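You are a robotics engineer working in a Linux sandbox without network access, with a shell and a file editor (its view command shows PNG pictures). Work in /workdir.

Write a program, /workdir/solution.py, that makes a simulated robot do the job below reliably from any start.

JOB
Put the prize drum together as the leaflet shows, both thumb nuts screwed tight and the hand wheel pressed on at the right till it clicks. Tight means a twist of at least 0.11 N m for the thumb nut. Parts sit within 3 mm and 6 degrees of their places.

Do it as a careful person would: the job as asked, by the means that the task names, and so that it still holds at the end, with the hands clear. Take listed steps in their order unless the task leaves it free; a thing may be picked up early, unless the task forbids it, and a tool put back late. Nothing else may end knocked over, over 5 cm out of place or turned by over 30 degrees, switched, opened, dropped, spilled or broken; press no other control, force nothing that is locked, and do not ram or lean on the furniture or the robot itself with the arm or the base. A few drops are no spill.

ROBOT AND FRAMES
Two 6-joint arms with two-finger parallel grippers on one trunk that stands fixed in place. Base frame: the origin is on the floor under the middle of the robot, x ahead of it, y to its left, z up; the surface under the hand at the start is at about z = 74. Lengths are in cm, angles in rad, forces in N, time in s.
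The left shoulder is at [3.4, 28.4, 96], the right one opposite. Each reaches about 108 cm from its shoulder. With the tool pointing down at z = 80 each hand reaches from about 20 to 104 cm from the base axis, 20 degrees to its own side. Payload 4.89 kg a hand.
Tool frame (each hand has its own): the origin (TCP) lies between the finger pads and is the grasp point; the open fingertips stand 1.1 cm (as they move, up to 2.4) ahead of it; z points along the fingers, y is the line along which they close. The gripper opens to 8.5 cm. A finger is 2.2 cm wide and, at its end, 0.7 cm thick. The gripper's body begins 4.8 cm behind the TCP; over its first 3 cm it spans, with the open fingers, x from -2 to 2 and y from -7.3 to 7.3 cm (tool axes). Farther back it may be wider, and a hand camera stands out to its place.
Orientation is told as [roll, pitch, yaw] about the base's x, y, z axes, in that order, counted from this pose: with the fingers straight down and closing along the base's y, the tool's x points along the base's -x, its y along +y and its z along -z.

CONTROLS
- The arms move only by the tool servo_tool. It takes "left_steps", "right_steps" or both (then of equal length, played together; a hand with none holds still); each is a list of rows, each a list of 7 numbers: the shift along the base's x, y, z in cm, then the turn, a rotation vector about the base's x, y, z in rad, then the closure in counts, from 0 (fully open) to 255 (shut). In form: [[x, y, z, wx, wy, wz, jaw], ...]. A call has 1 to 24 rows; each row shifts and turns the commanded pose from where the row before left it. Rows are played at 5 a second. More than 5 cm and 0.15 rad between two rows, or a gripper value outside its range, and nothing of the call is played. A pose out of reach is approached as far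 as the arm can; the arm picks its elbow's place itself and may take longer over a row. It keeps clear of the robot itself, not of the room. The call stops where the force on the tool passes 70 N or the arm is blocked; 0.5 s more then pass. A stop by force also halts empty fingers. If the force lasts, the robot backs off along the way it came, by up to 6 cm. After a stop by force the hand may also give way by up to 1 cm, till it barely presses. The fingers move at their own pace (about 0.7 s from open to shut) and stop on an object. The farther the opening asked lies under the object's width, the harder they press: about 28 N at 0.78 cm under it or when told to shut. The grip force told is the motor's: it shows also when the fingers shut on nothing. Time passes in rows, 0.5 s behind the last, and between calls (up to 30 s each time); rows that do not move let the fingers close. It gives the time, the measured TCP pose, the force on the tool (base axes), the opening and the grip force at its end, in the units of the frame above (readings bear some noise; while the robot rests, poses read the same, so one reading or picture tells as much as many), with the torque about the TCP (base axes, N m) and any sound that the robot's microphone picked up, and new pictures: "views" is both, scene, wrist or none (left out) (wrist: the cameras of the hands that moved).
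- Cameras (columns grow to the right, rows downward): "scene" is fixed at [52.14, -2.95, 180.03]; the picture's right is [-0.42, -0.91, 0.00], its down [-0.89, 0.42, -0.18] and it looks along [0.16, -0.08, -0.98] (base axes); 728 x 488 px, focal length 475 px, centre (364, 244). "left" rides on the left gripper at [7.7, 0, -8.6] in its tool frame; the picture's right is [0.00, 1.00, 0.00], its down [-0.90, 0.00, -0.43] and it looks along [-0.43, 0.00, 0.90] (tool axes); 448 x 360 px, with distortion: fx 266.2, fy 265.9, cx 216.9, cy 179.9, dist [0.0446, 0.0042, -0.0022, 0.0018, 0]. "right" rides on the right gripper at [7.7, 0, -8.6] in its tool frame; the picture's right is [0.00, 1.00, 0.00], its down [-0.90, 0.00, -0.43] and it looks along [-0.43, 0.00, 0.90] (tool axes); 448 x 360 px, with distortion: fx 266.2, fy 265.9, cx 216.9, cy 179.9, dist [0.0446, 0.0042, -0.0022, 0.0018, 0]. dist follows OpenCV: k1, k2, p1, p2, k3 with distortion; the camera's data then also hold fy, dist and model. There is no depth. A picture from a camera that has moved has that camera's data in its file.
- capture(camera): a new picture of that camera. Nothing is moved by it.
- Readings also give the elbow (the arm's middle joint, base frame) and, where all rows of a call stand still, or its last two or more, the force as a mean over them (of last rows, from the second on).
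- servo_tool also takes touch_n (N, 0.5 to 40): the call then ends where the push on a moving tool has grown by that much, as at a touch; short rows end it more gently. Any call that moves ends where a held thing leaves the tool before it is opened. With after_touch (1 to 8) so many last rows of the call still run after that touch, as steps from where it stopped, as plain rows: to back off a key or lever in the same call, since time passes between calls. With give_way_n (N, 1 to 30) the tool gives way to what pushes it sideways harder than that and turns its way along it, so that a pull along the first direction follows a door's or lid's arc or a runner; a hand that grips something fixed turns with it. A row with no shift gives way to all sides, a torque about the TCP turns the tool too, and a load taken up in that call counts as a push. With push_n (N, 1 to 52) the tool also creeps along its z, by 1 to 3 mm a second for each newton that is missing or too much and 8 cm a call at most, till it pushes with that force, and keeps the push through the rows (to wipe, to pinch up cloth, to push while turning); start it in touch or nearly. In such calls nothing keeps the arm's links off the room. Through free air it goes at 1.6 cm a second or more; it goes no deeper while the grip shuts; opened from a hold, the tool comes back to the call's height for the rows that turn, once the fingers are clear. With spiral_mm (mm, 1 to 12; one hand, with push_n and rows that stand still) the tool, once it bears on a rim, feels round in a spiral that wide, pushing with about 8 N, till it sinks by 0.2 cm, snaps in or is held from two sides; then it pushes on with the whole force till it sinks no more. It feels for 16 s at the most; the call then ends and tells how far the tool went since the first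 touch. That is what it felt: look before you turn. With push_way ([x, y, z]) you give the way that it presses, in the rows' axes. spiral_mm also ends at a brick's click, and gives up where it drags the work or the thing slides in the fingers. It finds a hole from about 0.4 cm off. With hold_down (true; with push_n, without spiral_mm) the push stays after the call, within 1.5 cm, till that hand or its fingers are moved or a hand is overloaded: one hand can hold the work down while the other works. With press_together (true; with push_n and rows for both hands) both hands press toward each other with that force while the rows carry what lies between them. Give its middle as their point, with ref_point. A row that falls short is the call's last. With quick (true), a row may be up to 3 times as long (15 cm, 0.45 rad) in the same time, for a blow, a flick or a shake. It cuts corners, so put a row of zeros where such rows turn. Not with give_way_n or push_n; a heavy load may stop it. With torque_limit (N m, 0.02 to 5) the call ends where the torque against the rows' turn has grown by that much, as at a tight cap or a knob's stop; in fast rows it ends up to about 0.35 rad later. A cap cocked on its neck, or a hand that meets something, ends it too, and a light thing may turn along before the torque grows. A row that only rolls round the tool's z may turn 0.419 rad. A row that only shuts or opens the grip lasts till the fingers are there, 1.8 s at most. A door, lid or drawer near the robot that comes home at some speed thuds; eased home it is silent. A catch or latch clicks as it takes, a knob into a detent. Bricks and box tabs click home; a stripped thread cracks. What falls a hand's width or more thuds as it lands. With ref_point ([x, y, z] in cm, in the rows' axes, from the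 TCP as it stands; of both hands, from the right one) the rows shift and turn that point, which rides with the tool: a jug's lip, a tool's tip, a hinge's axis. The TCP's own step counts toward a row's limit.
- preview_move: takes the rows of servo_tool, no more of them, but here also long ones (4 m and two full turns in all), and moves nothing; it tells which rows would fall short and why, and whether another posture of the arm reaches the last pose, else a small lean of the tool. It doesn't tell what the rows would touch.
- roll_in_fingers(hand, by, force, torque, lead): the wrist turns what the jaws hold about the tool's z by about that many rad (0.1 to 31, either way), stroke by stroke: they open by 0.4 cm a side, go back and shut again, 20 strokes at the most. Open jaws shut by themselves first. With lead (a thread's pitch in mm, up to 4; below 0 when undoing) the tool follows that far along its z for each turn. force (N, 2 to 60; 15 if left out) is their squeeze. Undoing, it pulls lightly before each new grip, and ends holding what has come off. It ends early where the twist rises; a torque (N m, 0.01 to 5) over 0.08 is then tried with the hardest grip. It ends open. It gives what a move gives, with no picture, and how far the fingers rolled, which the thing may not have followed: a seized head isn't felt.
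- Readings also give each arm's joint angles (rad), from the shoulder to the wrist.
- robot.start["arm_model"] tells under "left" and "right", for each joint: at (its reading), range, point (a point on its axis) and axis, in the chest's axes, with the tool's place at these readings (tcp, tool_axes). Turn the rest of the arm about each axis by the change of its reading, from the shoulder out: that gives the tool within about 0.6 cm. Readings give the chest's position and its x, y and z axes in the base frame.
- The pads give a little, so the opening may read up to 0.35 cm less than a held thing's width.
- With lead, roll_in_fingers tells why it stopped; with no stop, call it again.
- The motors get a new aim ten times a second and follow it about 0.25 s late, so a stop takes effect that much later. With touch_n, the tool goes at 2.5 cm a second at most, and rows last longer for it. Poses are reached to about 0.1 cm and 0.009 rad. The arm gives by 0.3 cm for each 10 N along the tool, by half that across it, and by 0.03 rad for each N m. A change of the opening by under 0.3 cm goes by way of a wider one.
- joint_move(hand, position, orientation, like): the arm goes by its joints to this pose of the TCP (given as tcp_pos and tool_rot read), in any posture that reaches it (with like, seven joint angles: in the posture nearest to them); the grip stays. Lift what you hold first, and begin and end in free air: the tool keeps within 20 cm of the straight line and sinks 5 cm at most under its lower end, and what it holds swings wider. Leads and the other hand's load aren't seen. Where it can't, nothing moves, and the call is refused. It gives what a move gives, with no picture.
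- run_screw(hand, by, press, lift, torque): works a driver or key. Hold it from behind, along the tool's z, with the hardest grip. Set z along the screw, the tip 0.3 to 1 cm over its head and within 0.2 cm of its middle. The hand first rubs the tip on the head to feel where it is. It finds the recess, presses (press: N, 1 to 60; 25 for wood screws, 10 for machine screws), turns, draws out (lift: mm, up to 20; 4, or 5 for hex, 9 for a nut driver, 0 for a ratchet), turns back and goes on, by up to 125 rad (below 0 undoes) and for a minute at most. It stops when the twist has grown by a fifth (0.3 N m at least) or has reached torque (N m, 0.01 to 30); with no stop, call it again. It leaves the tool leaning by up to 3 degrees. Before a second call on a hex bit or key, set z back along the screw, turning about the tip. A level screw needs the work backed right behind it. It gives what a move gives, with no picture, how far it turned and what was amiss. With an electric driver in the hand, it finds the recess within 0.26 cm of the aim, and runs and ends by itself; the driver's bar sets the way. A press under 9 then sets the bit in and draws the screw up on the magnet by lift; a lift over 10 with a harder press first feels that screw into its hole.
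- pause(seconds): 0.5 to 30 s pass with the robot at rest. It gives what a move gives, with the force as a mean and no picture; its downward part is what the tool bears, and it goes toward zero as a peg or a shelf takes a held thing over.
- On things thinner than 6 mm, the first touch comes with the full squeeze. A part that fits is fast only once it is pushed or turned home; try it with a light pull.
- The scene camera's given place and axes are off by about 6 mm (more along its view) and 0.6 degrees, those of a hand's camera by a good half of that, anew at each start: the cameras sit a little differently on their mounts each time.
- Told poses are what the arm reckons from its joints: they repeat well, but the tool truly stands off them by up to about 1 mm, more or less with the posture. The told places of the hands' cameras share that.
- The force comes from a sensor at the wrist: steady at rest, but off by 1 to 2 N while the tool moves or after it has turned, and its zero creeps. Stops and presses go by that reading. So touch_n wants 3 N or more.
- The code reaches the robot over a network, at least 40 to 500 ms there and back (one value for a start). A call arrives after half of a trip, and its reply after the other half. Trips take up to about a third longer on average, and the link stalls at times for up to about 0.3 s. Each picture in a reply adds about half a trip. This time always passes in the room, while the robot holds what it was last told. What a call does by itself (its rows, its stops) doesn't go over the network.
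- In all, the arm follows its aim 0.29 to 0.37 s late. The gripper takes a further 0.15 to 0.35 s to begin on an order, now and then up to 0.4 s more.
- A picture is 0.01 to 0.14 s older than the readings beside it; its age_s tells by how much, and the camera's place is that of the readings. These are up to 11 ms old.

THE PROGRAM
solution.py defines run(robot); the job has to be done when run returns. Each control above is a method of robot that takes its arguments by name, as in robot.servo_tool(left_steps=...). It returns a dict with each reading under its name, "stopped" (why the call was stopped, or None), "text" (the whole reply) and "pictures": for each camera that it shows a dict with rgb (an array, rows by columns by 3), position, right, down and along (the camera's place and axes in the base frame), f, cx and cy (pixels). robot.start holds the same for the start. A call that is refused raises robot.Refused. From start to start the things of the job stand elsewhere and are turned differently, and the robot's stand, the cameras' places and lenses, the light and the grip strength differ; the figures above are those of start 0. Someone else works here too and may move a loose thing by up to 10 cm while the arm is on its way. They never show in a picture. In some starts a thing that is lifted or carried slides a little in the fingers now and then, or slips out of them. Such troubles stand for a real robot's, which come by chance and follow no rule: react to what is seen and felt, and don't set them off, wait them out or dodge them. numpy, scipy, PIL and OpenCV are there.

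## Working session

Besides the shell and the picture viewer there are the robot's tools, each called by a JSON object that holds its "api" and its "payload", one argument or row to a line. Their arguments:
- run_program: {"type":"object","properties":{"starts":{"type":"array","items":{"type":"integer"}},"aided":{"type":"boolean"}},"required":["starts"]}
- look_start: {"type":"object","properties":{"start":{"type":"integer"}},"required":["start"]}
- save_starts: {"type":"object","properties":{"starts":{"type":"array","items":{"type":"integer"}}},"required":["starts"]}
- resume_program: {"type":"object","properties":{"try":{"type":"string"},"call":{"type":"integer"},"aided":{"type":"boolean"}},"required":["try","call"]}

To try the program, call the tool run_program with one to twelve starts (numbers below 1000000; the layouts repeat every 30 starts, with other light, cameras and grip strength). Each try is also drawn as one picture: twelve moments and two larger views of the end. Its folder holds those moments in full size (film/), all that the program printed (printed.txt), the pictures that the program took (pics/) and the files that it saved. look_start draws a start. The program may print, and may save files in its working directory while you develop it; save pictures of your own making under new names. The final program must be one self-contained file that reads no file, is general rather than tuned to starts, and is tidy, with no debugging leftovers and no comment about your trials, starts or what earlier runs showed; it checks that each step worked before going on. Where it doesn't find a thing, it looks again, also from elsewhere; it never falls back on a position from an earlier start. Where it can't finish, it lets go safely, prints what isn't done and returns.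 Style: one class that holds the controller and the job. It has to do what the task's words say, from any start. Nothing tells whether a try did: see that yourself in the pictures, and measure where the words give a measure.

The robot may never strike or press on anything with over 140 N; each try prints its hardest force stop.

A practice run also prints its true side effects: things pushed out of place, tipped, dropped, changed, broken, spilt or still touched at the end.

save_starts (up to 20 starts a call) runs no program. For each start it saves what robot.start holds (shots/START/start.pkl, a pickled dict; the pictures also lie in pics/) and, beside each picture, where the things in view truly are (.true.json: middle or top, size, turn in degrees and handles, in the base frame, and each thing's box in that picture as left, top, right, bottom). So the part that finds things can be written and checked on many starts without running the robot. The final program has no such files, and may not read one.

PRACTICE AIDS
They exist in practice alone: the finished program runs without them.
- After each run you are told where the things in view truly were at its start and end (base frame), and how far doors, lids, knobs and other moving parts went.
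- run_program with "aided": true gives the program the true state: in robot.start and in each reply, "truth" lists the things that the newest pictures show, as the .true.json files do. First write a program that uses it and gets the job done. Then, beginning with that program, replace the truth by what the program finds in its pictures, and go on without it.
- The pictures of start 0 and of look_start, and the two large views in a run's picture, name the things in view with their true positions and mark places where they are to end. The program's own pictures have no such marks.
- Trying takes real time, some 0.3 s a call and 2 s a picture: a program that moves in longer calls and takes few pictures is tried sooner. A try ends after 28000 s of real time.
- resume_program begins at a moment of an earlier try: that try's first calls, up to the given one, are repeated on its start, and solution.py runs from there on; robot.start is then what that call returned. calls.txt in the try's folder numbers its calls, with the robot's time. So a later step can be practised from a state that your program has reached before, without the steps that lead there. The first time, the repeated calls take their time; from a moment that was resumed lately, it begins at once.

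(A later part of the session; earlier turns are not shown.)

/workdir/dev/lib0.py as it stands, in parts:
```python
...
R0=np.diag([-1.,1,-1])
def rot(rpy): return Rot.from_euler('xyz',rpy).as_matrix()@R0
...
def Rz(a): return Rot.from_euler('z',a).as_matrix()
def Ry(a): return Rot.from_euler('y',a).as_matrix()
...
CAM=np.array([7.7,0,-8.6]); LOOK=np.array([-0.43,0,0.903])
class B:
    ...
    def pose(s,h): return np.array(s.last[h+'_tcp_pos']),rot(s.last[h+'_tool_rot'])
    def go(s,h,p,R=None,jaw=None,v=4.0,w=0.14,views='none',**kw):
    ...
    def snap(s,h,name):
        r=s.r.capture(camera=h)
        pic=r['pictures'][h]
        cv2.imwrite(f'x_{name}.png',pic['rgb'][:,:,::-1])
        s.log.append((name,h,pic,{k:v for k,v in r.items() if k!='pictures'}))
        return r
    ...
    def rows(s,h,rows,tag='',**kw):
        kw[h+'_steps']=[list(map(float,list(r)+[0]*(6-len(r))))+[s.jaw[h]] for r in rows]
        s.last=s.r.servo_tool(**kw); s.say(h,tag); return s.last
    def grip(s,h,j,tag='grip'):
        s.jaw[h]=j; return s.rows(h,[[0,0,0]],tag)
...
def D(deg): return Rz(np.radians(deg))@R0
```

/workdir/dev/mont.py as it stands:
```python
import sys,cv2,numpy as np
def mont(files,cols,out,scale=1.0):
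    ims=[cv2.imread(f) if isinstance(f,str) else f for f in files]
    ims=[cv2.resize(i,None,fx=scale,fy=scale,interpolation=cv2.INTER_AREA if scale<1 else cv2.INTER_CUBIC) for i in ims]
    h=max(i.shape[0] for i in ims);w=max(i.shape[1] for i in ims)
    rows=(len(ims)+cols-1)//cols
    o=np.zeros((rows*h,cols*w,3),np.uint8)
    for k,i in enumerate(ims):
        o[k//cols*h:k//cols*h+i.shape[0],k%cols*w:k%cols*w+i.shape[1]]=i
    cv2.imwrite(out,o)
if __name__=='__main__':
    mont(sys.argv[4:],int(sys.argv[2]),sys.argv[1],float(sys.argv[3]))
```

```bash
cd /workdir; R=$(ls -d runs/* | tail -1); head -22 $R/printed.txt | cut -c1-200
```

```text
grip r t 421.1 [65.1, -14.1, 85.84] [0.009, 1.049, -1.534] F [-3.5, 1.3, 1.2] M [-0.31, -0.18, -0.35] w 6.48 0.1 []
 r t 422.8 [65.23, -19.35, 88.8] [0.009, 1.049, -1.536] F [-3.2, 1.4, 1.1] M [-0.3, -0.14, -0.32] w 6.48 0.1 []
    taken [('drum b', [61.7, -2.6, 75.4], -88.0, 0), ('prize ', [64.8, -3.4, 85.3], 2.0, 90), ('hand w', [65.1, -12.7, 85.3], -179.0, 90)] [-0.2, -0.6, -0.3]
grip r t 425.4 [65.23, -19.35, 88.8] [0.009, 1.049, -1.534] F [-2.9, 1.2, 0.9] M [-0.27, -0.1, -0.29] w 0.0 17.2 []
back l t 434.3 [64.53, 6.36, 86.66] [0.002, -0.002, -1.543] F [0.7, 1.6, 0.3] M [0.05, 0.1, -0.01] w 0.0 16.5 ['stopped in row 12 (left hand): the force on the tool changed by as much as was asked; th
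    taken [('drum b', [61.7, -2.6, 75.4], -88.0, 0), ('prize ', [64.8, -4.0, 85.3], 2.0, 90), ('hand w', [65.1, -13.4, 85.3], -178.0, 90)] [0.7, 1.6, 0.3]
touch r t 438.9 [65.11, -17.36, 85.55] [0.009, 1.049, -1.534] F [-0.3, -0.6, 0.1] M [0.06, -0.02, -0.04] w 0.0 16.7 ['stopped in row 9 (right hand): the force on the tool changed by as much as was ask
    taken [('drum b', [61.7, -2.6, 75.4], -88.0, 0), ('prize ', [64.8, -4.0, 85.3], 2.0, 90), ('hand w', [65.1, -13.3, 85.3], -178.0, 90)] [0.0, 0.5, 0.6]
in r t 441.0 [65.06, -17.26, 85.54] [0.009, 1.047, -1.536] F [-0.2, -3.8, -0.1] M [0.04, -0.05, -0.06] w 0.0 16.9 []
    taken [('drum b', [61.7, -2.6, 75.4], -88.0, 0), ('prize ', [64.8, -3.9, 85.3], 2.0, 90), ('hand w', [65.0, -13.2, 85.3], -178.0, 90)] [-0.4, 2.9, -0.2]
in r t 443.1 [65.07, -17.08, 85.54] [0.011, 1.045, -1.534] F [0.1, -7.8, 0.0] M [0.02, -0.04, -0.01] w 0.0 16.7 []
    taken [('drum b', [61.7, -2.6, 75.4], -88.0, 0), ('prize ', [64.8, -3.7, 85.3], 1.0, 90), ('hand w', [65.1, -13.0, 85.3], -177.0, 90)] [-0.4, 7.3, -0.7]
in r t 445.2 [65.14, -16.94, 85.62] [0.011, 1.046, -1.532] F [-0.2, -12.1, 0.5] M [-0.07, -0.03, -0.06] w 0.0 16.7 []
    taken [('drum b', [61.7, -2.6, 75.4], -88.0, 0), ('prize ', [64.8, -3.6, 85.3], 1.0, 90), ('hand w', [65.1, -12.9, 85.4], -177.0, 90)] [-0.6, 11.7, -0.2]
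in r t 447.3 [65.17, -16.77, 85.61] [0.01, 1.044, -1.534] F [0.3, -16.6, 0.4] M [-0.03, -0.02, -0.01] w 0.0 17.1 []
    taken [('drum b', [61.7, -2.6, 75.4], -88.0, 0), ('prize ', [64.8, -3.4, 85.3], 1.0, 90), ('hand w', [65.1, -12.8, 85.4], -177.0, 90)] [-1.1, 15.4, 0.0]
in r t 449.5 [65.18, -16.62, 85.56] [0.01, 1.044, -1.534] F [0.2, -20.3, 0.2] M [-0.04, -0.04, -0.03] w 0.0 17.1 []
    taken [('drum b', [61.7, -2.6, 75.4], -88.0, 0), ('prize ', [64.9, -3.3, 85.3], 2.0, 90), ('hand w', [65.2, -12.6, 85.3], -178.0, 90)] [-0.9, 19.1, 0.5]
in r t 451.6 [65.16, -16.51, 85.6] [0.01, 1.042, -1.536] F [-0.2, -25.0, 0.1] M [-0.03, -0.1, -0.09] w 0.0 17.2 []
    taken [('drum b', [61.7, -2.6, 75.4], -88.0, 0), ('prize ', [64.9, -3.2, 85.3], 1.0, 90), ('hand w', [65.1, -12.5, 85.4], -178.0, 90)] [-1.0, 22.1, 0.9]
in r t 453.9 [65.25, -16.4, 85.64] [0.012, 1.042, -1.536] F [0.1, -31.0, 0.4] M [-0.05, -0.06, -0.06] w 0.0 17.4 []
    taken [('drum b', [61.7, -2.6, 75.4], -88.0, 0), ('prize ', [64.9, -3.1, 85.4], 1.0, 90), ('hand w', [65.2, -12.4, 85.4], -177.0, 90)] [-1.4, 25.3, 1.5]
```

```bash
cd /workdir; cat >> dev/lib0.py <<'E'
class Tap:
    def __init__(s,r): s.r=r; s.start=r.start; s.Refused=r.Refused
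    def __getattr__(s,n):
        def f(**k):
            r=getattr(s.r,n)(**k)
            ex=[l[:160] for l in r['text'].split('\n') if not l.startswith(('t:','left_','right_','chest','left joints','right joints','taken','stopped in'))]
            if ex: print('   >>',n,ex)
            return r
        return f
E
cat > dev/e7.py <<'E'
def run(robot):
    robot=Tap(robot)
    b=B(robot); b.last=robot.pause(seconds=0.5); h='right'; b.jaw[h]=255
    by=-88.4; Rb=Rz(np.radians(by)); u=Rb[:,0]
    def tr():
        r=robot.capture(camera='scene'); T={t['name']:t['centre'] for t in r['truth']}
        print('   ',T['prize drum'],T['hand wheel'],round(T['prize drum'][1]-T['hand wheel'][1],1),b.last['left_contact_force'])
    ax=np.array([64.7,-2.5,85.3]); tr()
    R=D(by)
    b.go('left',ax-u*11+[0,0,12],R,jaw=255); b.go('left',ax-u*11+[0,0,1.3],R)
    b.rows('left',[u*0.2]*12,'back',touch_n=3); tr()
    for i in range(10):
        b.rows(h,[-u*0.1]*2,'in'); tr()
    b.snap(h,'on')
    b.rows('left',[-u*0.5]*4,'off')
    for i in range(6):
        b.rows(h,[u*0.2]*2,'pull'); tr()
    b.snap(h,'pulled')
E
cat dev/lib0.py dev/e7.py > solution.py; sed -n 108,118p runs/006_start7/calls.txt
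cd dev; python3 -c "
import cv2,numpy as np
i=cv2.imread('../runs/003_start2/x_leaf5.png')[75:175,110:230][::-1,::-1]
cv2.imwrite('../v/a.png',cv2.resize(i,None,fx=10,fy=10,interpolation=cv2.INTER_CUBIC))"
```

```text
108 396.0 s servo_tool
109 397.6 s servo_tool
110 398.9 s servo_tool
111 399.3 s capture
112 400.0 s capture
113 401.7 s servo_tool
114 402.2 s capture
115 403.9 s servo_tool
116 404.3 s capture
117 406.0 s servo_tool
118 406.4 s capture
```

{"api": "resume_program", "payload": {
  "try": "runs/006_start7",
  "call": 120,
  "aided": true
}}

```text
start 7: the program ran to its end; ended at 458 s after 41 calls; force stops 0; side effects: drum wheel is still touched; picture: runs/010_start7/film.png
truly, at the start (base frame, cm): drum base middle [61.7, -2.6, 75.4], turned -88.0 degrees; drum post middle [49.5, 19.2, 80.9], turned -4.0 degrees; drum post middle [58.5, 18.7, 80.9], turned -4.0 degrees; prize drum middle [60.3, -42.0, 79.6], turned 142.0 degrees; catch dish middle [41.7, 18.4, 75.9], turned -44.0 degrees; thumb nut middle [58.9, 29.3, 75.7], turned 71.0 degrees; thumb nut middle [50.9, 33.0, 75.7], turned 141.0 degrees; hand wheel middle [50.4, -20.4, 75.4], turned -9.0 degrees; prize drum leaflet middle [89.1, -5.3, 87.3], turned -74.0 degrees; drum post tray middle [52.3, 24.6, 75.2], turned -94.0 degrees; drum wheel tray middle [56.0, -40.4, 74.7], turned -102.0 degrees
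truly, at the end (base frame, cm): drum base middle [61.7, -2.6, 75.4], turned -88.0 degrees; drum post middle [64.9, -9.3, 80.9], turned -88.0 degrees; drum post middle [64.5, 4.3, 80.9], turned -88.0 degrees; prize drum middle [64.8, -3.6, 85.3], turned 2.0 degrees; catch dish middle [56.5, -2.8, 77.3], turned -51.0 degrees; thumb nut middle [64.9, -9.3, 87.0], turned 72.0 degrees; thumb nut middle [64.5, 4.3, 87.0], turned 141.0 degrees; hand wheel middle [65.2, -14.4, 85.3], turned -178.0 degrees; drum post tray middle [52.3, 24.6, 75.2], turned -94.0 degrees; prize drum leaflet middle [89.1, -5.3, 87.3], turned -74.0 degrees; drum wheel tray middle [56.0, -40.4, 74.7], turned -102.0 degrees
84] [0.01, 1.045, -1.531] F [-3.9, -3.8, 0.9] M [-0.29, -0.14, -0.18] w 4.12 27.0 []
    [64.8, -3.9, 85.3] [65.1, -13.2, 85.3] 9.3 [-0.2, 5.6, 0.1]
in r t 430.2 [65.08, -14.68, 85.82] [0.009, 1.045, -1.529] F [-4.0, -6.1, 0.5] M [-0.3, -0.12, -0.05] w 4.12 26.9 []
    [64.8, -3.8, 85.3] [65.1, -13.2, 85.3] 9.4 [0.1, 7.5, -0.4]
in r t 432.4 [65.14, -14.58, 85.85] [0.01, 1.044, -1.529] F [-4.5, -8.4, 0.6] M [-0.33, -0.17, -0.16] w 4.12 26.7 []
    [64.8, -3.7, 85.3] [65.1, -13.1, 85.3] 9.4 [-0.2, 9.8, 0.3]
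in r t 434.6 [65.11, -14.5, 85.88] [0.01, 1.044, -1.53] F [-3.8, -11.0, 1.0] M [-0.42, -0.17, -0.16] w 4.12 26.8 []
    [64.8, -3.6, 85.3] [65.1, -13.0, 85.4] 9.4 [0.1, 11.8, 0.4]
in r t 436.7 [65.18, -14.39, 85.83] [0.009, 1.044, -1.534] F [-3.5, -14.3, 1.1] M [-0.33, -0.17, -0.21] w 4.12 26.8 []
    [64.8, -3.5, 85.3] [65.1, -12.9, 85.4] 9.4 [-0.5, 14.1, 0.3]
in r t 438.9 [65.17, -14.3, 85.9] [0.011, 1.041, -1.534] F [-3.2, -16.9, 0.7] M [-0.35, -0.17, -0.27] w 4.12 26.9 []
    [64.9, -3.5, 85.3] [65.2, -12.8, 85.4] 9.3 [-1.4, 16.5, 1.1]
in r t 441.0 [65.22, -14.22, 85.85] [0.012, 1.041, -1.534] F [-3.2, -18.4, 0.6] M [-0.34, -0.19, -0.33] w 4.12 27.1 []
    [64.9, -3.4, 85.3] [65.2, -12.7, 85.4] 9.3 [-1.7, 18.3, 0.5]
off l t 444.1 [64.48, 8.33, 86.59] [0.004, 0.0, -1.544] F [-0.6, 0.3, -0.1] M [-0.02, -0.11, 0.0] w 0.0 19.9 []
pull r t 445.6 [65.17, -13.9, 85.84] [0.009, 1.046, -1.534] F [-3.1, -1.3, 0.6] M [-0.37, -0.15, -0.33] w 4.12 26.5 []
    [64.8, -3.1, 85.3] [65.2, -12.4, 85.3] 9.3 [-0.8, 0.1, -0.3]
pull r t 447.7 [65.14, -14.21, 85.82] [0.007, 1.045, -1.538] F [-3.1, 0.9, 0.7] M [-0.41, -0.15, -0.33] w 4.12 26.8 []
    [64.8, -3.4, 85.3] [65.1, -12.8, 85.3] 9.4 [-0.7, 0.2, -0.2]
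pull r t 449.8 [65.16, -14.57, 85.8] [0.009, 1.045, -1.534] F [-3.4, 2.3, 2.0] M [-0.33, -0.13, -0.32] w 4.12 26.7 []
    [64.8, -3.8, 85.3] [65.1, -13.1, 85.3] 9.3 [-0.5, 0.4, -1.0]
pull r t 452.0 [65.14, -14.9, 85.82] [0.009, 1.047, -1.536] F [-3.7, 3.3, 2.1] M [-0.32, -0.15, -0.31] w 4.12 26.4 []
    [64.8, -4.1, 85.3] [65.1, -13.5, 85.3] 9.4 [-1.0, 0.4, -0.9]
   >> servo_tool ['heard: pop']
pull r t 454.2 [65.21, -15.43, 85.79] [0.007, 1.047, -1.538] F [-3.3, 1.4, 0.7] M [-0.29, -0.15, -0.36] w 4.12 26.6 ['heard: pop']
    [64.8, -3.6, 85.3] [65.2, -14.0, 85.3] 10.4 [-0.8, 0.6, -0.7]
pull r t 456.3 [65.19, -15.84, 85.8] [0.009, 1.047, -1.534] F [-3.4, 1.2, 1.2] M [-0.32, -0.16, -0.35] w 4.12 26.8 []
    [64.8, -3.6, 85.3] [65.2, -14.4, 85.3] 10.8 [-0.4, 0.3, -0.6]
```

```bash
cd /workdir; R=$(ls -d runs/* | tail -1); head -16 $R/printed.txt | cut -c1-200
```

```text
    [64.7, -3.6, 85.3] [65.1, -13.9, 85.3] 10.3 [-0.5, -0.5, 0.0]
back l t 419.6 [64.53, 6.38, 86.58] [0.004, 0.002, -1.545] F [-0.3, 2.2, -0.3] M [-0.05, -0.06, 0.01] w 0.0 17.1 ['stopped in row 12 (left hand): the force on the tool changed by as much as was asked;
    [64.8, -4.0, 85.3] [65.1, -13.9, 85.3] 9.9 [-0.3, 2.2, -0.3]
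in r t 421.7 [65.05, -15.2, 85.81] [0.009, 1.048, -1.536] F [-3.3, 1.3, 0.8] M [-0.28, -0.18, -0.34] w 4.12 26.9 []
    [64.8, -4.0, 85.3] [65.0, -13.7, 85.3] 9.7 [-1.0, 2.3, -0.4]
in r t 423.8 [65.07, -15.03, 85.81] [0.009, 1.048, -1.534] F [-3.1, 0.6, 0.8] M [-0.28, -0.14, -0.33] w 4.12 26.6 []
    [64.8, -4.0, 85.3] [65.1, -13.5, 85.3] 9.5 [-0.6, 2.3, -0.5]
   >> servo_tool ['heard: snap']
in r t 425.9 [65.08, -14.83, 85.84] [0.007, 1.047, -1.532] F [-4.0, -1.5, 1.3] M [-0.27, -0.15, -0.16] w 4.12 26.7 ['heard: snap']
    [64.8, -4.0, 85.3] [65.1, -13.3, 85.3] 9.3 [-0.5, 4.2, -0.1]
in r t 428.0 [65.06, -14.79, 85.84] [0.01, 1.045, -1.531] F [-3.9, -3.8, 0.9] M [-0.29, -0.14, -0.18] w 4.12 27.0 []
    [64.8, -3.9, 85.3] [65.1, -13.2, 85.3] 9.3 [-0.2, 5.6, 0.1]
in r t 430.2 [65.08, -14.68, 85.82] [0.009, 1.045, -1.529] F [-4.0, -6.1, 0.5] M [-0.3, -0.12, -0.05] w 4.12 26.9 []
    [64.8, -3.8, 85.3] [65.1, -13.2, 85.3] 9.4 [0.1, 7.5, -0.4]
in r t 432.4 [65.14, -14.58, 85.85] [0.01, 1.044, -1.529] F [-4.5, -8.4, 0.6] M [-0.33, -0.17, -0.16] w 4.12 26.7 []
    [64.8, -3.7, 85.3] [65.1, -13.1, 85.3] 9.4 [-0.2, 9.8, 0.3]
```

View /workdir/v/a.png

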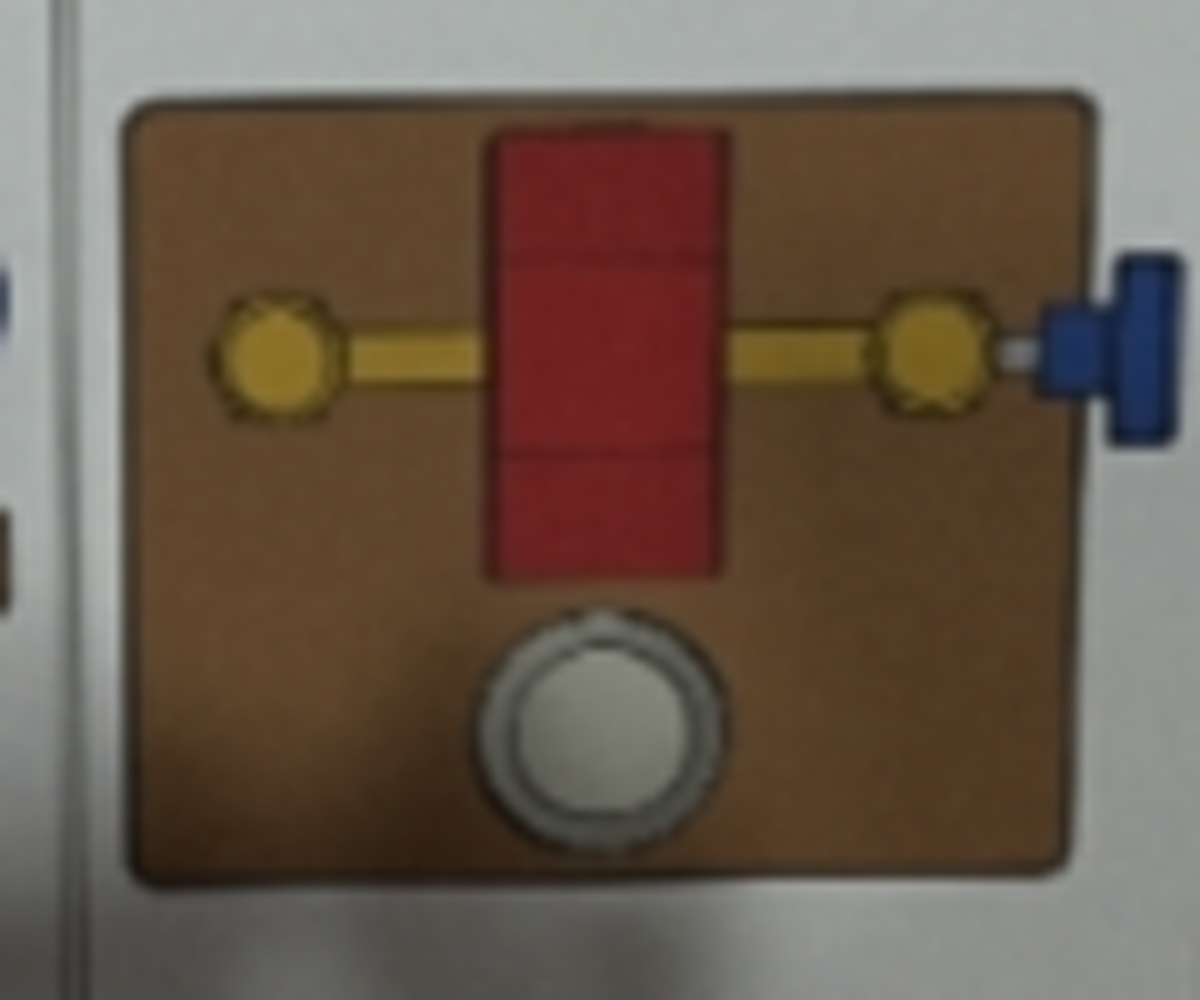

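```bash
cd /workdir; python3 - <<'E'
import pickle,numpy as np,sys,cv2
sys.path.insert(0,'dev')
from lib0 import *
from mont import mont
ims=[]
for s in range(0,12):
    st=pickle.load(open(f'shots/{s}/start.pkl','rb'))
    for h in ('left',):
        p=np.array(st[h+'_tcp_pos']);R=rot(st[h+'_tool_rot']);c=st['pictures'][h]
        print(s,h,(R.T@(c['position']-p)).round(2),(R.T@c['along']).round(3),(R.T@c['right']).round(3),c['f'],c['fy'],c['cx'],c['cy'],c['dist'],c['rgb'].shape, st['pictures']['scene']['rgb'].shape)
E
```

```text
0 left [ 7.66 -0.03 -8.7 ] [-0.429  0.001  0.904] [-0.     1.    -0.001] 266.2 265.9 216.9 179.9 [ 0.0446  0.0042 -0.0022  0.0018  0.    ] (360, 448, 3) (488, 728, 3)
1 left [ 7.73  0.   -8.67] [-0.43   0.001  0.903] [ 0.     1.    -0.001] 266.2 265.9 216.9 179.9 [ 0.0446  0.0042 -0.0022  0.0018  0.    ] (360, 448, 3) (488, 728, 3)
2 left [ 7.68  0.   -8.7 ] [-0.43  -0.     0.903] [0.002 1.    0.001] 266.2 265.9 216.9 179.9 [ 0.0446  0.0042 -0.0022  0.0018  0.    ] (360, 448, 3) (488, 728, 3)
3 left [ 7.67 -0.05 -8.69] [-0.431 -0.001  0.902] [0.    1.    0.001] 266.2 265.9 216.9 179.9 [ 0.0446  0.0042 -0.0022  0.0018  0.    ] (360, 448, 3) (488, 728, 3)
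4 left [ 7.64  0.   -8.66] [-0.43   0.     0.903] [0.002 1.    0.001] 266.2 265.9 216.9 179.9 [ 0.0446  0.0042 -0.0022  0.0018  0.    ] (360, 448, 3) (488, 728, 3)
5 left [ 7.66  0.01 -8.65] [-0.43   0.001  0.903] [ 0.001  1.    -0.   ] 266.2 265.9 216.9 179.9 [ 0.0446  0.0042 -0.0022  0.0018  0.    ] (360, 448, 3) (488, 728, 3)
6 left [ 7.71 -0.02 -8.67] [-0.43  -0.     0.903] [-0.001  1.    -0.   ] 266.2 265.9 216.9 179.9 [ 0.0446  0.0042 -0.0022  0.0018  0.    ] (360, 448, 3) (488, 728, 3)
7 left [ 7.65  0.01 -8.69] [-0.43   0.001  0.903] [-0.     1.    -0.001] 266.2 265.9 216.9 179.9 [ 0.0446  0.0042 -0.0022  0.0018  0.    ] (360, 448, 3) (488, 728, 3)
8 left [ 7.66 -0.03 -8.64] [-0.43   0.     0.903] [ 0.  1. -0.] 266.2 265.9 216.9 179.9 [ 0.0446  0.0042 -0.0022  0.0018  0.    ] (360, 448, 3) (488, 728, 3)
9 left [ 7.63  0.02 -8.69] [-0.429 -0.002  0.903] [-0.     1.     0.002] 266.2 265.9 216.9 179.9 [ 0.0446  0.0042 -0.0022  0.0018  0.    ] (360, 448, 3) (488, 728, 3)
10 left [ 7.7  -0.02 -8.68] [-0.43  -0.     0.903] [-0.002  1.    -0.001] 266.2 265.9 216.9 179.9 [ 0.0446  0.0042 -0.0022  0.0018  0.    ] (360, 448, 3) (488, 728, 3)
11 left [ 7.68 -0.03 -8.69] [-0.43  -0.001  0.903] [-0.     1.     0.001] 266.2 265.9 216.9 179.9 [ 0.0446  0.0042 -0.0022  0.0018  0.    ] (360, 448, 3) (488, 728, 3)
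```

View /workdir/runs/008_start7/film.png

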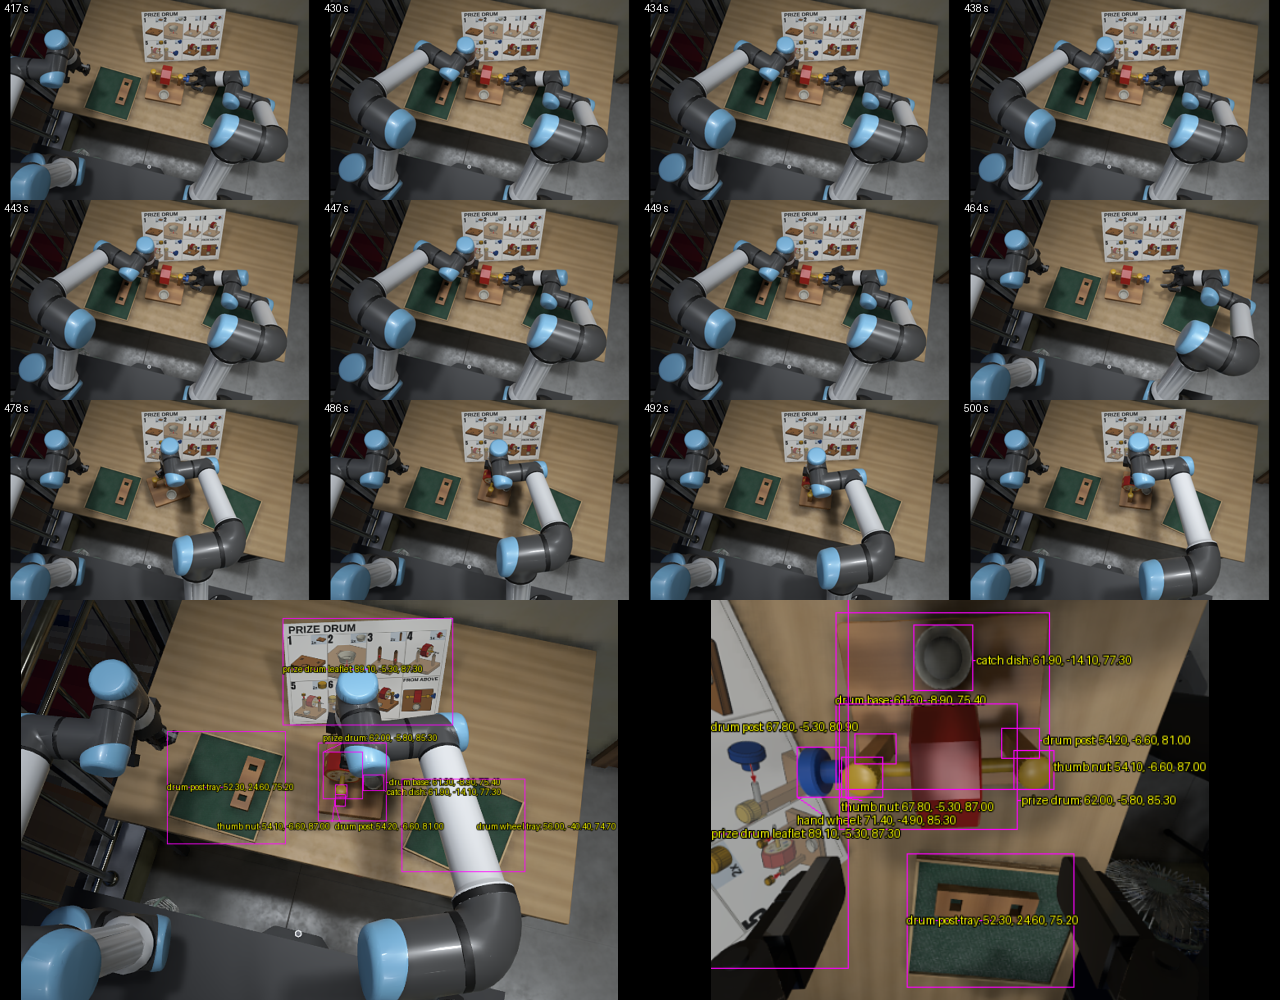

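```bash
cd /workdir; python3 - <<'E'
import pickle,numpy as np,sys,cv2
sys.path.insert(0,'dev')
from lib0 import *
for h in ('left','right'):
    A=[]
    for s in range(30):
        st=pickle.load(open(f'shots/{s}/start.pkl','rb'))
        p=np.array(st[h+'_tcp_pos']);R=rot(st[h+'_tool_rot']);c=st['pictures'][h]
        m=st['arm_model'][h]
        p2=np.array(m['tcp'])+[0,0,96]; R2=np.array(m['tool_axes']).T
        A.append(np.r_[R.T@(c['position']-p),R.T@c['along'],R2.T@(c['position']-p2),R2.T@c['along'],c['f'],c['cx']])
    print(np.mean(A,0).round(4),'\n',np.std(A,0).round(4))
E
cat > dev/e8.py <<'E'
def run(robot):
    b=B(robot)
    T=robot.capture(camera='scene')['truth']+robot.start['truth']
    def f(n): return [np.array(t['centre']) for t in T if t['name']==n]
    def view(h,target,dist,yaw,pitch,name,lift=True):
        R=Rz(yaw)@Ry(pitch)@R0
        p=np.array(target)-R@(CAM+LOOK*dist)
        sy=42 if h=='left' else -42
        W=p-24.2*R[:,2]
        if np.hypot(W[0]-6,W[1]-sy)>86: return
        p0=b.pose(h)[0]
        if lift and p0[2]<94: b.go(h,[p0[0],p0[1],95])
        if lift and p[2]<94: b.go(h,[p[0],p[1],95],R)
        b.go(h,p,R); b.last=robot.pause(seconds=0.5); b.snap(h,name); b.log[-1][3]['read']={k:v for k,v in b.last.items() if k not in('pictures','truth')}
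    b.go('left',[35,38,108],R0); b.go('right',[35,-42,108],R0); b.snap('scene','scene')
    T=b.log[-1][3]['truth']+T
    base=f('drum base')[0]
    for h,tray,s in (('left','drum post tray',-1),('right','drum wheel tray',1)):
        c=f(tray)[0]
        for i,(d,y) in enumerate([(38,0),(36,1.4),(34,-1.4),(30,0)]):
            view(h,c,d,y,0,f'{h}_cal{i}')
        if h=='left':
            p=f('drum post')[0]
            view(h,p+[0,0,3],21,0,0,'left_post0'); view(h,p+[0,0,3],21,-1.3,0,'left_post1'); view(h,p+[0,0,3],19,-0.6,-0.5,'left_post2')
            view(h,f('thumb nut')[1],21,0,0,'left_nut0'); view(h,f('catch dish')[0],21,0,0,'left_dish0')
        else:
            d=f('prize drum')[0]
            view(h,d,22,0,0,'right_drum0'); view(h,d,22,1.3,0,'right_drum1');view(h,d,22,-1,0,'right_drum2')
            w=f('hand wheel')[0]
            view(h,w,20,0,0,'right_wheel0'); view(h,w,20,-1.5,-0.3,'right_wheel1'); view(h,w,20,1.5,-0.3,'right_wheel2')
        view(h,base,30,s*0.5,0,f'{h}_base0'); view(h,base,26,s*1.6,0,f'{h}_base1');view(h,base,22,0,0,f'{h}_base2')
        b.grip(h,150); b.snap(h,f'{h}_half'); b.grip(h,255); b.snap(h,f'{h}_shut'); b.jaw[h]=0
        b.go(h,[38,-s*38,108],R0)
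    pickle.dump(b.log,open('log.pkl','wb'))
E
cat dev/lib0.py dev/e8.py > solution.py
```

```text
[ 7.6768e+00 -4.1000e-03 -8.6565e+00 -4.3020e-01 -2.0000e-04  9.0270e-01
  7.6806e+00  2.9000e-03 -8.6540e+00 -4.3020e-01  0.0000e+00  9.0280e-01
  2.6620e+02  2.1690e+02] 
 [0.0415 0.0233 0.0606 0.0008 0.0009 0.0004 0.0428 0.0231 0.0596 0.0006
 0.0009 0.0003 0.     0.    ]
[ 7.6719e+00 -2.1500e-02 -8.6741e+00 -4.3040e-01  2.0000e-04  9.0260e-01
  7.6629e+00 -1.0300e-02 -8.6762e+00 -4.3010e-01 -0.0000e+00  9.0270e-01
  2.6620e+02  2.1690e+02] 
 [0.0971 0.0893 0.0198 0.0008 0.0011 0.0004 0.0945 0.0864 0.0162 0.0007
 0.0009 0.0003 0.     0.    ]
```

{"api": "run_program", "payload": {
  "starts": [0,4,5,9,11,22],
  "aided": true
}}

```text
start 0: the program ran to its end; ended at 155 s after 111 calls; force stops 0; side effects: none; picture: runs/011_start0/film.png
truly, at the start (base frame, cm): drum base middle [72.6, -17.1, 75.4], turned -54.0 degrees; drum post middle [70.9, 6.9, 80.9], turned -4.0 degrees; drum post middle [79.9, 6.4, 80.9], turned -4.0 degrees; prize drum middle [81.4, -48.2, 79.6], turned 152.0 degrees; catch dish middle [69.6, 22.0, 75.9], turned 26.0 degrees; thumb nut middle [84.8, 21.4, 75.7], turned -3.0 degrees; thumb nut middle [78.4, 10.7, 75.7], turned -26.0 degrees; hand wheel middle [61.1, -52.3, 75.6], turned 105.0 degrees; drum wheel tray middle [76.9, -47.5, 74.7], turned -92.0 degrees; drum post tray middle [73.7, 12.3, 75.2], turned -94.0 degrees
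truly, at the end (base frame, cm): drum base middle [72.6, -17.1, 75.4], turned -54.0 degrees; drum post middle [70.9, 6.9, 80.9], turned -4.0 degrees; drum post middle [79.9, 6.4, 80.9], turned -4.0 degrees; prize drum middle [81.4, -48.2, 79.6], turned 152.0 degrees; catch dish middle [69.6, 22.0, 75.9], turned 26.0 degrees; thumb nut middle [84.8, 21.4, 75.7], turned -3.0 degrees; thumb nut middle [78.4, 10.7, 75.7], turned -26.0 degrees; hand wheel middle [61.1, -52.3, 75.6], turned 105.0 degrees
grip l t 59.3 [68.03, -14.51, 93.9] [0.002, 0.002, -0.501] F [-0.8, -0.5, 1.8] M [0.03, -0.11, 0.03] w 3.48 0.2 []
grip l t 60.9 [68.02, -14.51, 93.9] [0.002, 0.002, -0.501] F [-0.9, -0.4, 1.4] M [0.02, -0.13, 0.03] w 0.0 22.5 []
grip r t 149.4 [70.85, -17.02, 86.73] [0.0, 0.0, -0.002] F [0.0, 0.4, 1.0] M [-0.06, 0.01, 0.01] w 3.48 0.1 []
grip r t 151.2 [70.85, -17.02, 86.73] [0.0, 0.0, -0.002] F [0.1, 0.2, 0.3] M [-0.03, 0.02, 0.01] w 0.0 22.2 []

start 4: the program ran to its end; ended at 158 s after 121 calls; force stops 0; side effects: none; picture: runs/011_start4/film.png
truly, at the start (base frame, cm): drum base middle [53.1, -4.1, 75.4], turned 17.0 degrees; drum post middle [54.0, 19.2, 80.9], turned -5.0 degrees; drum post middle [62.9, 18.4, 80.9], turned -5.0 degrees; prize drum middle [61.2, -40.9, 79.6], turned 164.0 degrees; catch dish middle [55.8, 33.4, 75.9], turned 28.0 degrees; thumb nut middle [49.1, 23.8, 75.7], turned 14.0 degrees; thumb nut middle [47.4, 31.8, 75.7], turned -100.0 degrees; hand wheel middle [47.8, -20.7, 75.4], turned 129.0 degrees; prize drum leaflet middle [89.4, -10.2, 87.3], turned -78.0 degrees; drum post tray middle [57.0, 24.5, 75.2], turned -95.0 degrees; drum wheel tray middle [56.7, -41.1, 74.7], turned -80.0 degrees
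truly, at the end (base frame, cm): drum base middle [53.1, -4.1, 75.4], turned 17.0 degrees; drum post middle [54.0, 19.2, 80.9], turned -5.0 degrees; drum post middle [62.9, 18.4, 80.9], turned -5.0 degrees; prize drum middle [61.2, -40.9, 79.6], turned 164.0 degrees; catch dish middle [55.8, 33.4, 75.9], turned 28.0 degrees; thumb nut middle [49.1, 23.8, 75.7], turned 14.0 degrees; thumb nut middle [47.4, 31.8, 75.7], turned -100.0 degrees; hand wheel middle [47.8, -20.7, 75.4], turned 129.0 degrees; drum wheel tray middle [56.7, -41.1, 74.7], turned -80.0 degrees; drum post tray middle [57.0, 24.5, 75.2], turned -95.0 degrees
grip l t 67.3 [51.33, -4.07, 86.69] [-0.002, -0.002, -0.005] F [0.7, 0.0, 0.1] M [-0.01, 0.09, 0.0] w 3.52 0.1 []
grip l t 68.8 [51.33, -4.07, 86.69] [-0.002, -0.002, -0.005] F [0.9, 0.1, 0.0] M [-0.01, 0.13, 0.0] w 0.0 26.1 []
grip r t 152.7 [51.32, -4.13, 86.69] [-0.001, 0.002, 0.0] F [0.3, 0.5, -0.1] M [-0.07, 0.05, 0.01] w 3.52 0.0 []
grip r t 154.4 [51.32, -4.14, 86.69] [-0.001, 0.002, 0.0] F [0.6, 0.5, 0.0] M [-0.07, 0.08, 0.01] w 0.0 25.9 []

start 5: the program ran to its end; ended at 164 s after 121 calls; force stops 0; side effects: none; picture: runs/011_start5/film.png
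truly, at the start (base frame, cm): drum base middle [65.3, -11.5, 75.4], turned -135.0 degrees; drum post middle [64.2, 14.4, 80.9], turned -11.0 degrees; drum post middle [73.0, 12.7, 80.9], turned -11.0 degrees; prize drum middle [70.5, -45.4, 79.6], turned 143.0 degrees; catch dish middle [58.3, 17.5, 75.9], turned 3.0 degrees; thumb nut middle [76.2, 17.0, 75.7], turned 39.0 degrees; thumb nut middle [63.4, 29.9, 75.7], turned -9.0 degrees; hand wheel middle [63.1, -35.7, 76.2], turned -65.0 degrees; drum post tray middle [67.7, 19.3, 75.2], turned -101.0 degrees; drum wheel tray middle [66.4, -43.5, 74.7], turned -107.0 degrees; prize drum leaflet middle [96.7, -11.7, 87.3], turned -83.0 degrees
truly, at the end (base frame, cm): drum base middle [65.3, -11.5, 75.4], turned -135.0 degrees; drum post middle [64.2, 14.4, 80.9], turned -11.0 degrees; drum post middle [73.0, 12.7, 80.9], turned -11.0 degrees; prize drum middle [70.5, -45.4, 79.6], turned 143.0 degrees; catch dish middle [58.3, 17.5, 75.9], turned 3.0 degrees; thumb nut middle [76.2, 17.0, 75.7], turned 39.0 degrees; thumb nut middle [63.4, 29.9, 75.7], turned -9.0 degrees; hand wheel middle [63.1, -35.7, 76.2], turned -65.0 degrees; drum wheel tray middle [66.4, -43.5, 74.7], turned -107.0 degrees
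grip l t 71.3 [63.54, -11.51, 86.62] [-0.002, 0.001, -0.002] F [0.5, -0.6, 0.6] M [0.1, 0.07, 0.02] w 3.57 0.1 []
grip l t 73.1 [63.54, -11.51, 86.62] [-0.002, 0.001, -0.002] F [0.6, -0.5, 0.4] M [0.08, 0.07, 0.0] w 0.0 22.5 []
grip r t 159.5 [63.5, -11.53, 86.62] [-0.002, 0.0, 0.003] F [0.3, 0.8, 0.2] M [-0.12, 0.05, 0.02] w 3.53 0.2 []
grip r t 161.1 [63.5, -11.53, 86.62] [-0.002, 0.0, 0.003] F [0.5, 0.9, 0.1] M [-0.14, 0.07, 0.02] w 0.0 19.6 []

start 9: the program crashed; ended at 91 s after 58 calls; force stops 0; side effects: none; picture: runs/011_start9/film.png
truly, at the start (base frame, cm): drum base middle [64.9, -11.3, 75.4], turned 157.0 degrees; drum post middle [65.3, 13.8, 80.9], turned 8.0 degrees; drum post middle [74.2, 15.0, 80.9], turned 8.0 degrees; prize drum middle [71.9, -47.5, 79.6], turned 153.0 degrees; catch dish middle [61.0, 24.5, 75.9], turned -6.0 degrees; thumb nut middle [76.8, 19.7, 75.7], turned 6.0 degrees; thumb nut middle [69.0, 3.5, 74.9], turned 173.0 degrees; hand wheel middle [54.5, -30.2, 75.6], turned -151.0 degrees; drum post tray middle [67.0, 19.6, 75.2], turned -82.0 degrees; prize drum leaflet middle [95.8, -10.1, 87.3], turned -88.0 degrees
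truly, at the end (base frame, cm): drum base middle [64.9, -11.3, 75.4], turned 157.0 degrees; drum post middle [65.3, 13.8, 80.9], turned 8.0 degrees; drum post middle [74.2, 15.0, 80.9], turned 8.0 degrees; prize drum middle [71.9, -47.5, 79.6], turned 153.0 degrees; catch dish middle [61.0, 24.5, 75.9], turned -6.0 degrees; thumb nut middle [76.8, 19.7, 75.7], turned 6.0 degrees; thumb nut middle [69.0, 3.5, 74.9], turned 173.0 degrees; hand wheel middle [54.5, -30.2, 75.6], turned -151.0 degrees
grip l t 84.1 [63.13, -11.26, 86.73] [0.0, 0.0, -0.007] F [0.1, -0.6, 0.7] M [0.09, 0.01, -0.01] w 3.56 0.1 []
grip l t 86.3 [63.13, -11.26, 86.73] [0.0, 0.0, -0.007] F [-0.4, -0.5, 0.2] M [0.08, -0.06, -0.02] w 0.0 21.0 []
Traceback (most recent call last):
  File "solution.py", line 81, in run
    c=f(tray)[0]
      ~~~~~~~^^^
IndexError: list index out of range

start 11: the program ran to its end; ended at 168 s after 121 calls; force stops 0; side effects: none; picture: runs/011_start11/film.png
truly, at the start (base frame, cm): drum base middle [69.1, -9.0, 75.4], turned 97.0 degrees; drum post middle [56.9, 16.9, 80.9], turned -2.0 degrees; drum post middle [65.9, 16.6, 80.9], turned -2.0 degrees; prize drum middle [66.8, -37.9, 79.6], turned 158.0 degrees; catch dish middle [47.1, -1.3, 75.1], turned 133.0 degrees; thumb nut middle [70.0, 20.7, 75.7], turned 106.0 degrees; thumb nut middle [58.8, 20.7, 75.7], turned -85.0 degrees; hand wheel middle [49.0, -13.6, 75.4], turned 180.0 degrees; drum post tray middle [59.6, 22.3, 75.2], turned -92.0 degrees; drum wheel tray middle [62.2, -37.6, 74.7], turned -86.0 degrees; prize drum leaflet middle [93.8, -5.9, 87.3], turned -86.0 degrees
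truly, at the end (base frame, cm): drum base middle [69.1, -9.0, 75.4], turned 97.0 degrees; drum post middle [56.9, 16.9, 80.9], turned -2.0 degrees; drum post middle [65.9, 16.6, 80.9], turned -2.0 degrees; prize drum middle [66.8, -37.9, 79.6], turned 158.0 degrees; catch dish middle [47.1, -1.3, 75.1], turned 133.0 degrees; thumb nut middle [70.0, 20.7, 75.7], turned 106.0 degrees; thumb nut middle [58.8, 20.8, 75.7], turned -85.0 degrees; hand wheel middle [49.0, -13.6, 75.4], turned 180.0 degrees; drum wheel tray middle [62.2, -37.6, 74.7], turned -86.0 degrees; drum post tray middle [59.6, 22.3, 75.2], turned -92.0 degrees
short left 0.7851808708826274
short left 0.8195730595865115
grip l t 71.6 [67.33, -9.02, 86.64] [-0.002, -0.005, 0.005] F [-0.3, 0.3, 0.0] M [-0.04, -0.05, 0.01] w 3.52 0.1 []
grip l t 73.5 [67.33, -9.02, 86.65] [-0.004, -0.005, 0.007] F [-0.1, 0.3, 0.0] M [-0.05, -0.01, 0.0] w 0.0 17.2 []
grip r t 162.4 [67.27, -8.92, 86.65] [-0.003, 0.004, 0.0] F [0.4, 0.0, 0.4] M [0.0, 0.08, 0.01] w 3.55 0.2 []
grip r t 164.3 [67.27, -8.92, 86.65] [-0.003, 0.004, 0.0] F [0.4, 0.3, 0.5] M [-0.03, 0.07, 0.02] w 0.0 16.7 []

start 22: the program ran to its end; ended at 150 s after 121 calls; force stops 0; side effects: none; picture: runs/011_start22/film.png
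truly, at the start (base frame, cm): drum base middle [55.6, -6.3, 75.4], turned -16.0 degrees; drum post middle [60.4, 17.7, 80.9], turned 22.0 degrees; drum post middle [68.7, 21.2, 80.9], turned 22.0 degrees; prize drum middle [65.2, -36.2, 79.6], turned 144.0 degrees; catch dish middle [52.8, 25.0, 75.9], turned 8.0 degrees; thumb nut middle [67.5, 32.9, 75.7], turned -12.0 degrees; thumb nut middle [58.9, 29.1, 75.7], turned 118.0 degrees; hand wheel middle [52.5, -42.9, 76.2], turned -32.0 degrees; prize drum leaflet middle [94.7, -6.0, 87.3], turned -97.0 degrees; drum wheel tray middle [60.7, -36.0, 74.7], turned -86.0 degrees; drum post tray middle [60.6, 23.8, 75.2], turned -68.0 degrees
truly, at the end (base frame, cm): drum base middle [55.6, -6.3, 75.4], turned -16.0 degrees; drum post middle [60.4, 17.7, 80.9], turned 22.0 degrees; drum post middle [68.7, 21.2, 80.9], turned 22.0 degrees; prize drum middle [65.2, -36.2, 79.6], turned 144.0 degrees; catch dish middle [52.8, 25.0, 75.9], turned 8.0 degrees; thumb nut middle [67.5, 32.9, 75.7], turned -12.0 degrees; thumb nut middle [58.9, 29.1, 75.7], turned 118.0 degrees; hand wheel middle [52.5, -42.9, 76.2], turned -32.0 degrees; drum wheel tray middle [60.7, -36.0, 74.7], turned -86.0 degrees; drum post tray middle [60.6, 23.8, 75.2], turned -68.0 degrees
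grip l t 63.9 [53.84, -6.26, 86.65] [0.0, -0.004, 0.0] F [-0.2, 0.0, 0.5] M [-0.01, -0.02, 0.0] w 3.57 0.1 []
grip l t 65.5 [53.84, -6.26, 86.65] [0.0, -0.004, 0.0] F [-0.6, -0.2, 0.9] M [0.02, -0.09, -0.01] w 0.0 28.8 []
grip r t 145.2 [53.84, -6.29, 86.68] [0.005, 0.0, 0.007] F [0.5, -0.5, 0.6] M [0.08, 0.06, -0.01] w 3.51 0.1 []
grip r t 146.6 [53.84, -6.29, 86.68] [0.005, 0.0, 0.007] F [0.3, -0.3, 0.4] M [0.05, 0.05, -0.01] w 0.0 28.1 []
```

```bash
cd /workdir; ls runs
```

```text
003_start2
004_start1
005_start7
006_start7
007_start7
008_start7
009_start7
010_start7
011_start0
011_start11
011_start22
011_start4
011_start5
011_start9
```

```bash
cd /workdir; python3 - <<'E'
import pickle,numpy as np,sys,cv2
sys.path.insert(0,'dev')
from lib0 import *
np.set_printoptions(suppress=True,linewidth=200)
for s in (4,):
  for n,h,c,r in pickle.load(open(f'runs/011_start{s}/log.pkl','rb')):
    if 'read' not in r: continue
    st=r['read'];p=np.array(st[h+'_tcp_pos']);R=rot(st[h+'_tool_rot'])
    C=np.c_[c['right'],c['down'],c['along']]
    M=np.array([[0,1,0],[-.9027,0,-.4303],[-.4303,0,.9027]]).T
    Rc=C@M.T
    print(n,(c['position']-Rc@[7.67,0,-8.66]-p).round(2),(Rot.from_matrix(Rc@R.T).as_rotvec()*1000).round(1),p)
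E
```

```text
left_cal0 [0.02 0.04 0.01] [-0.2  0.8  2.2] [ 48.28  24.43 100.86]
left_cal1 [0.04 0.   0.  ] [-0.4  0.2  0.5] [55.65 16.92 99.13]
left_cal2 [0.06 0.02 0.04] [-0.6 -0.2  1.5] [55.94 31.4  97.2 ]
left_cal3 [ 0.03  0.   -0.01] [ 0.1 -0.5  1.7] [51.8  24.49 93.77]
left_post0 [ 0.03 -0.01 -0.02] [-0.2  0.8  0.9] [52.64 19.25 94.26]
left_post1 [0.06 0.03 0.02] [0.1 0.5 0.3] [53.65 20.42 94.28]
left_post2 [ 0.06  0.01 -0.02] [0.2 1.4 1.8] [50.27 21.72 91.2 ]
left_nut0 [0.03 0.01 0.  ] [ 0.1 -0.7  0.4] [46.11 31.85 86.01]
left_dish0 [0.05 0.02 0.02] [-0.5  0.9  0.6] [54.44 33.35 86.31]
left_base0 [ 0.02  0.03 -0.02] [-1.   0.7  1.2] [48.47 -1.61 93.96]
left_base1 [ 0.04 -0.    0.01] [-1.2  0.4  1.6] [53.18 -0.57 90.31]
left_base2 [-0.01  0.02  0.02] [0.4 0.9 1. ] [51.33 -4.07 86.69]
right_cal0 [0.07 0.08 0.02] [-0.3  0.1  1.9] [ 48.12 -41.12 100.36]
right_cal1 [0.1  0.08 0.02] [ 0.3 -1.   0.5] [ 55.33 -48.82  98.69]
right_cal2 [0.15 0.11 0.05] [-0.5  1.   1.3] [ 55.54 -34.35  96.75]
right_cal3 [ 0.1   0.1  -0.01] [-1.   0.1  0.7] [ 51.52 -41.17  93.25]
right_drum0 [0.12 0.08 0.04] [0.8 1.1 0.6] [ 59.43 -40.9   90.85]
right_drum1 [ 0.1   0.08 -0.  ] [0.1 1.  2.4] [ 60.68 -42.59  90.91]
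right_drum2 [0.1  0.09 0.04] [0.5 0.7 1.4] [ 60.32 -39.39  90.95]
right_wheel0 [0.11 0.09 0.05] [-0.9  1.2  0.4] [ 46.93 -20.67  84.84]
right_wheel1 [0.12 0.1  0.03] [ 0.5 -0.2  1.1] [ 47.57 -17.03  84.18]
right_wheel2 [0.08 0.11 0.01] [-0.4  0.3  1. ] [ 47.59 -24.36  84.16]
right_base0 [ 0.08  0.09 -0.  ] [-1.5  0.9  1.5] [48.57 -6.61 93.95]
right_base1 [0.1  0.08 0.03] [0.2 0.7 2. ] [53.22 -7.54 90.3 ]
right_base2 [0.12 0.12 0.04] [-1.5 -0.6  2.4] [51.32 -4.14 86.69]
```

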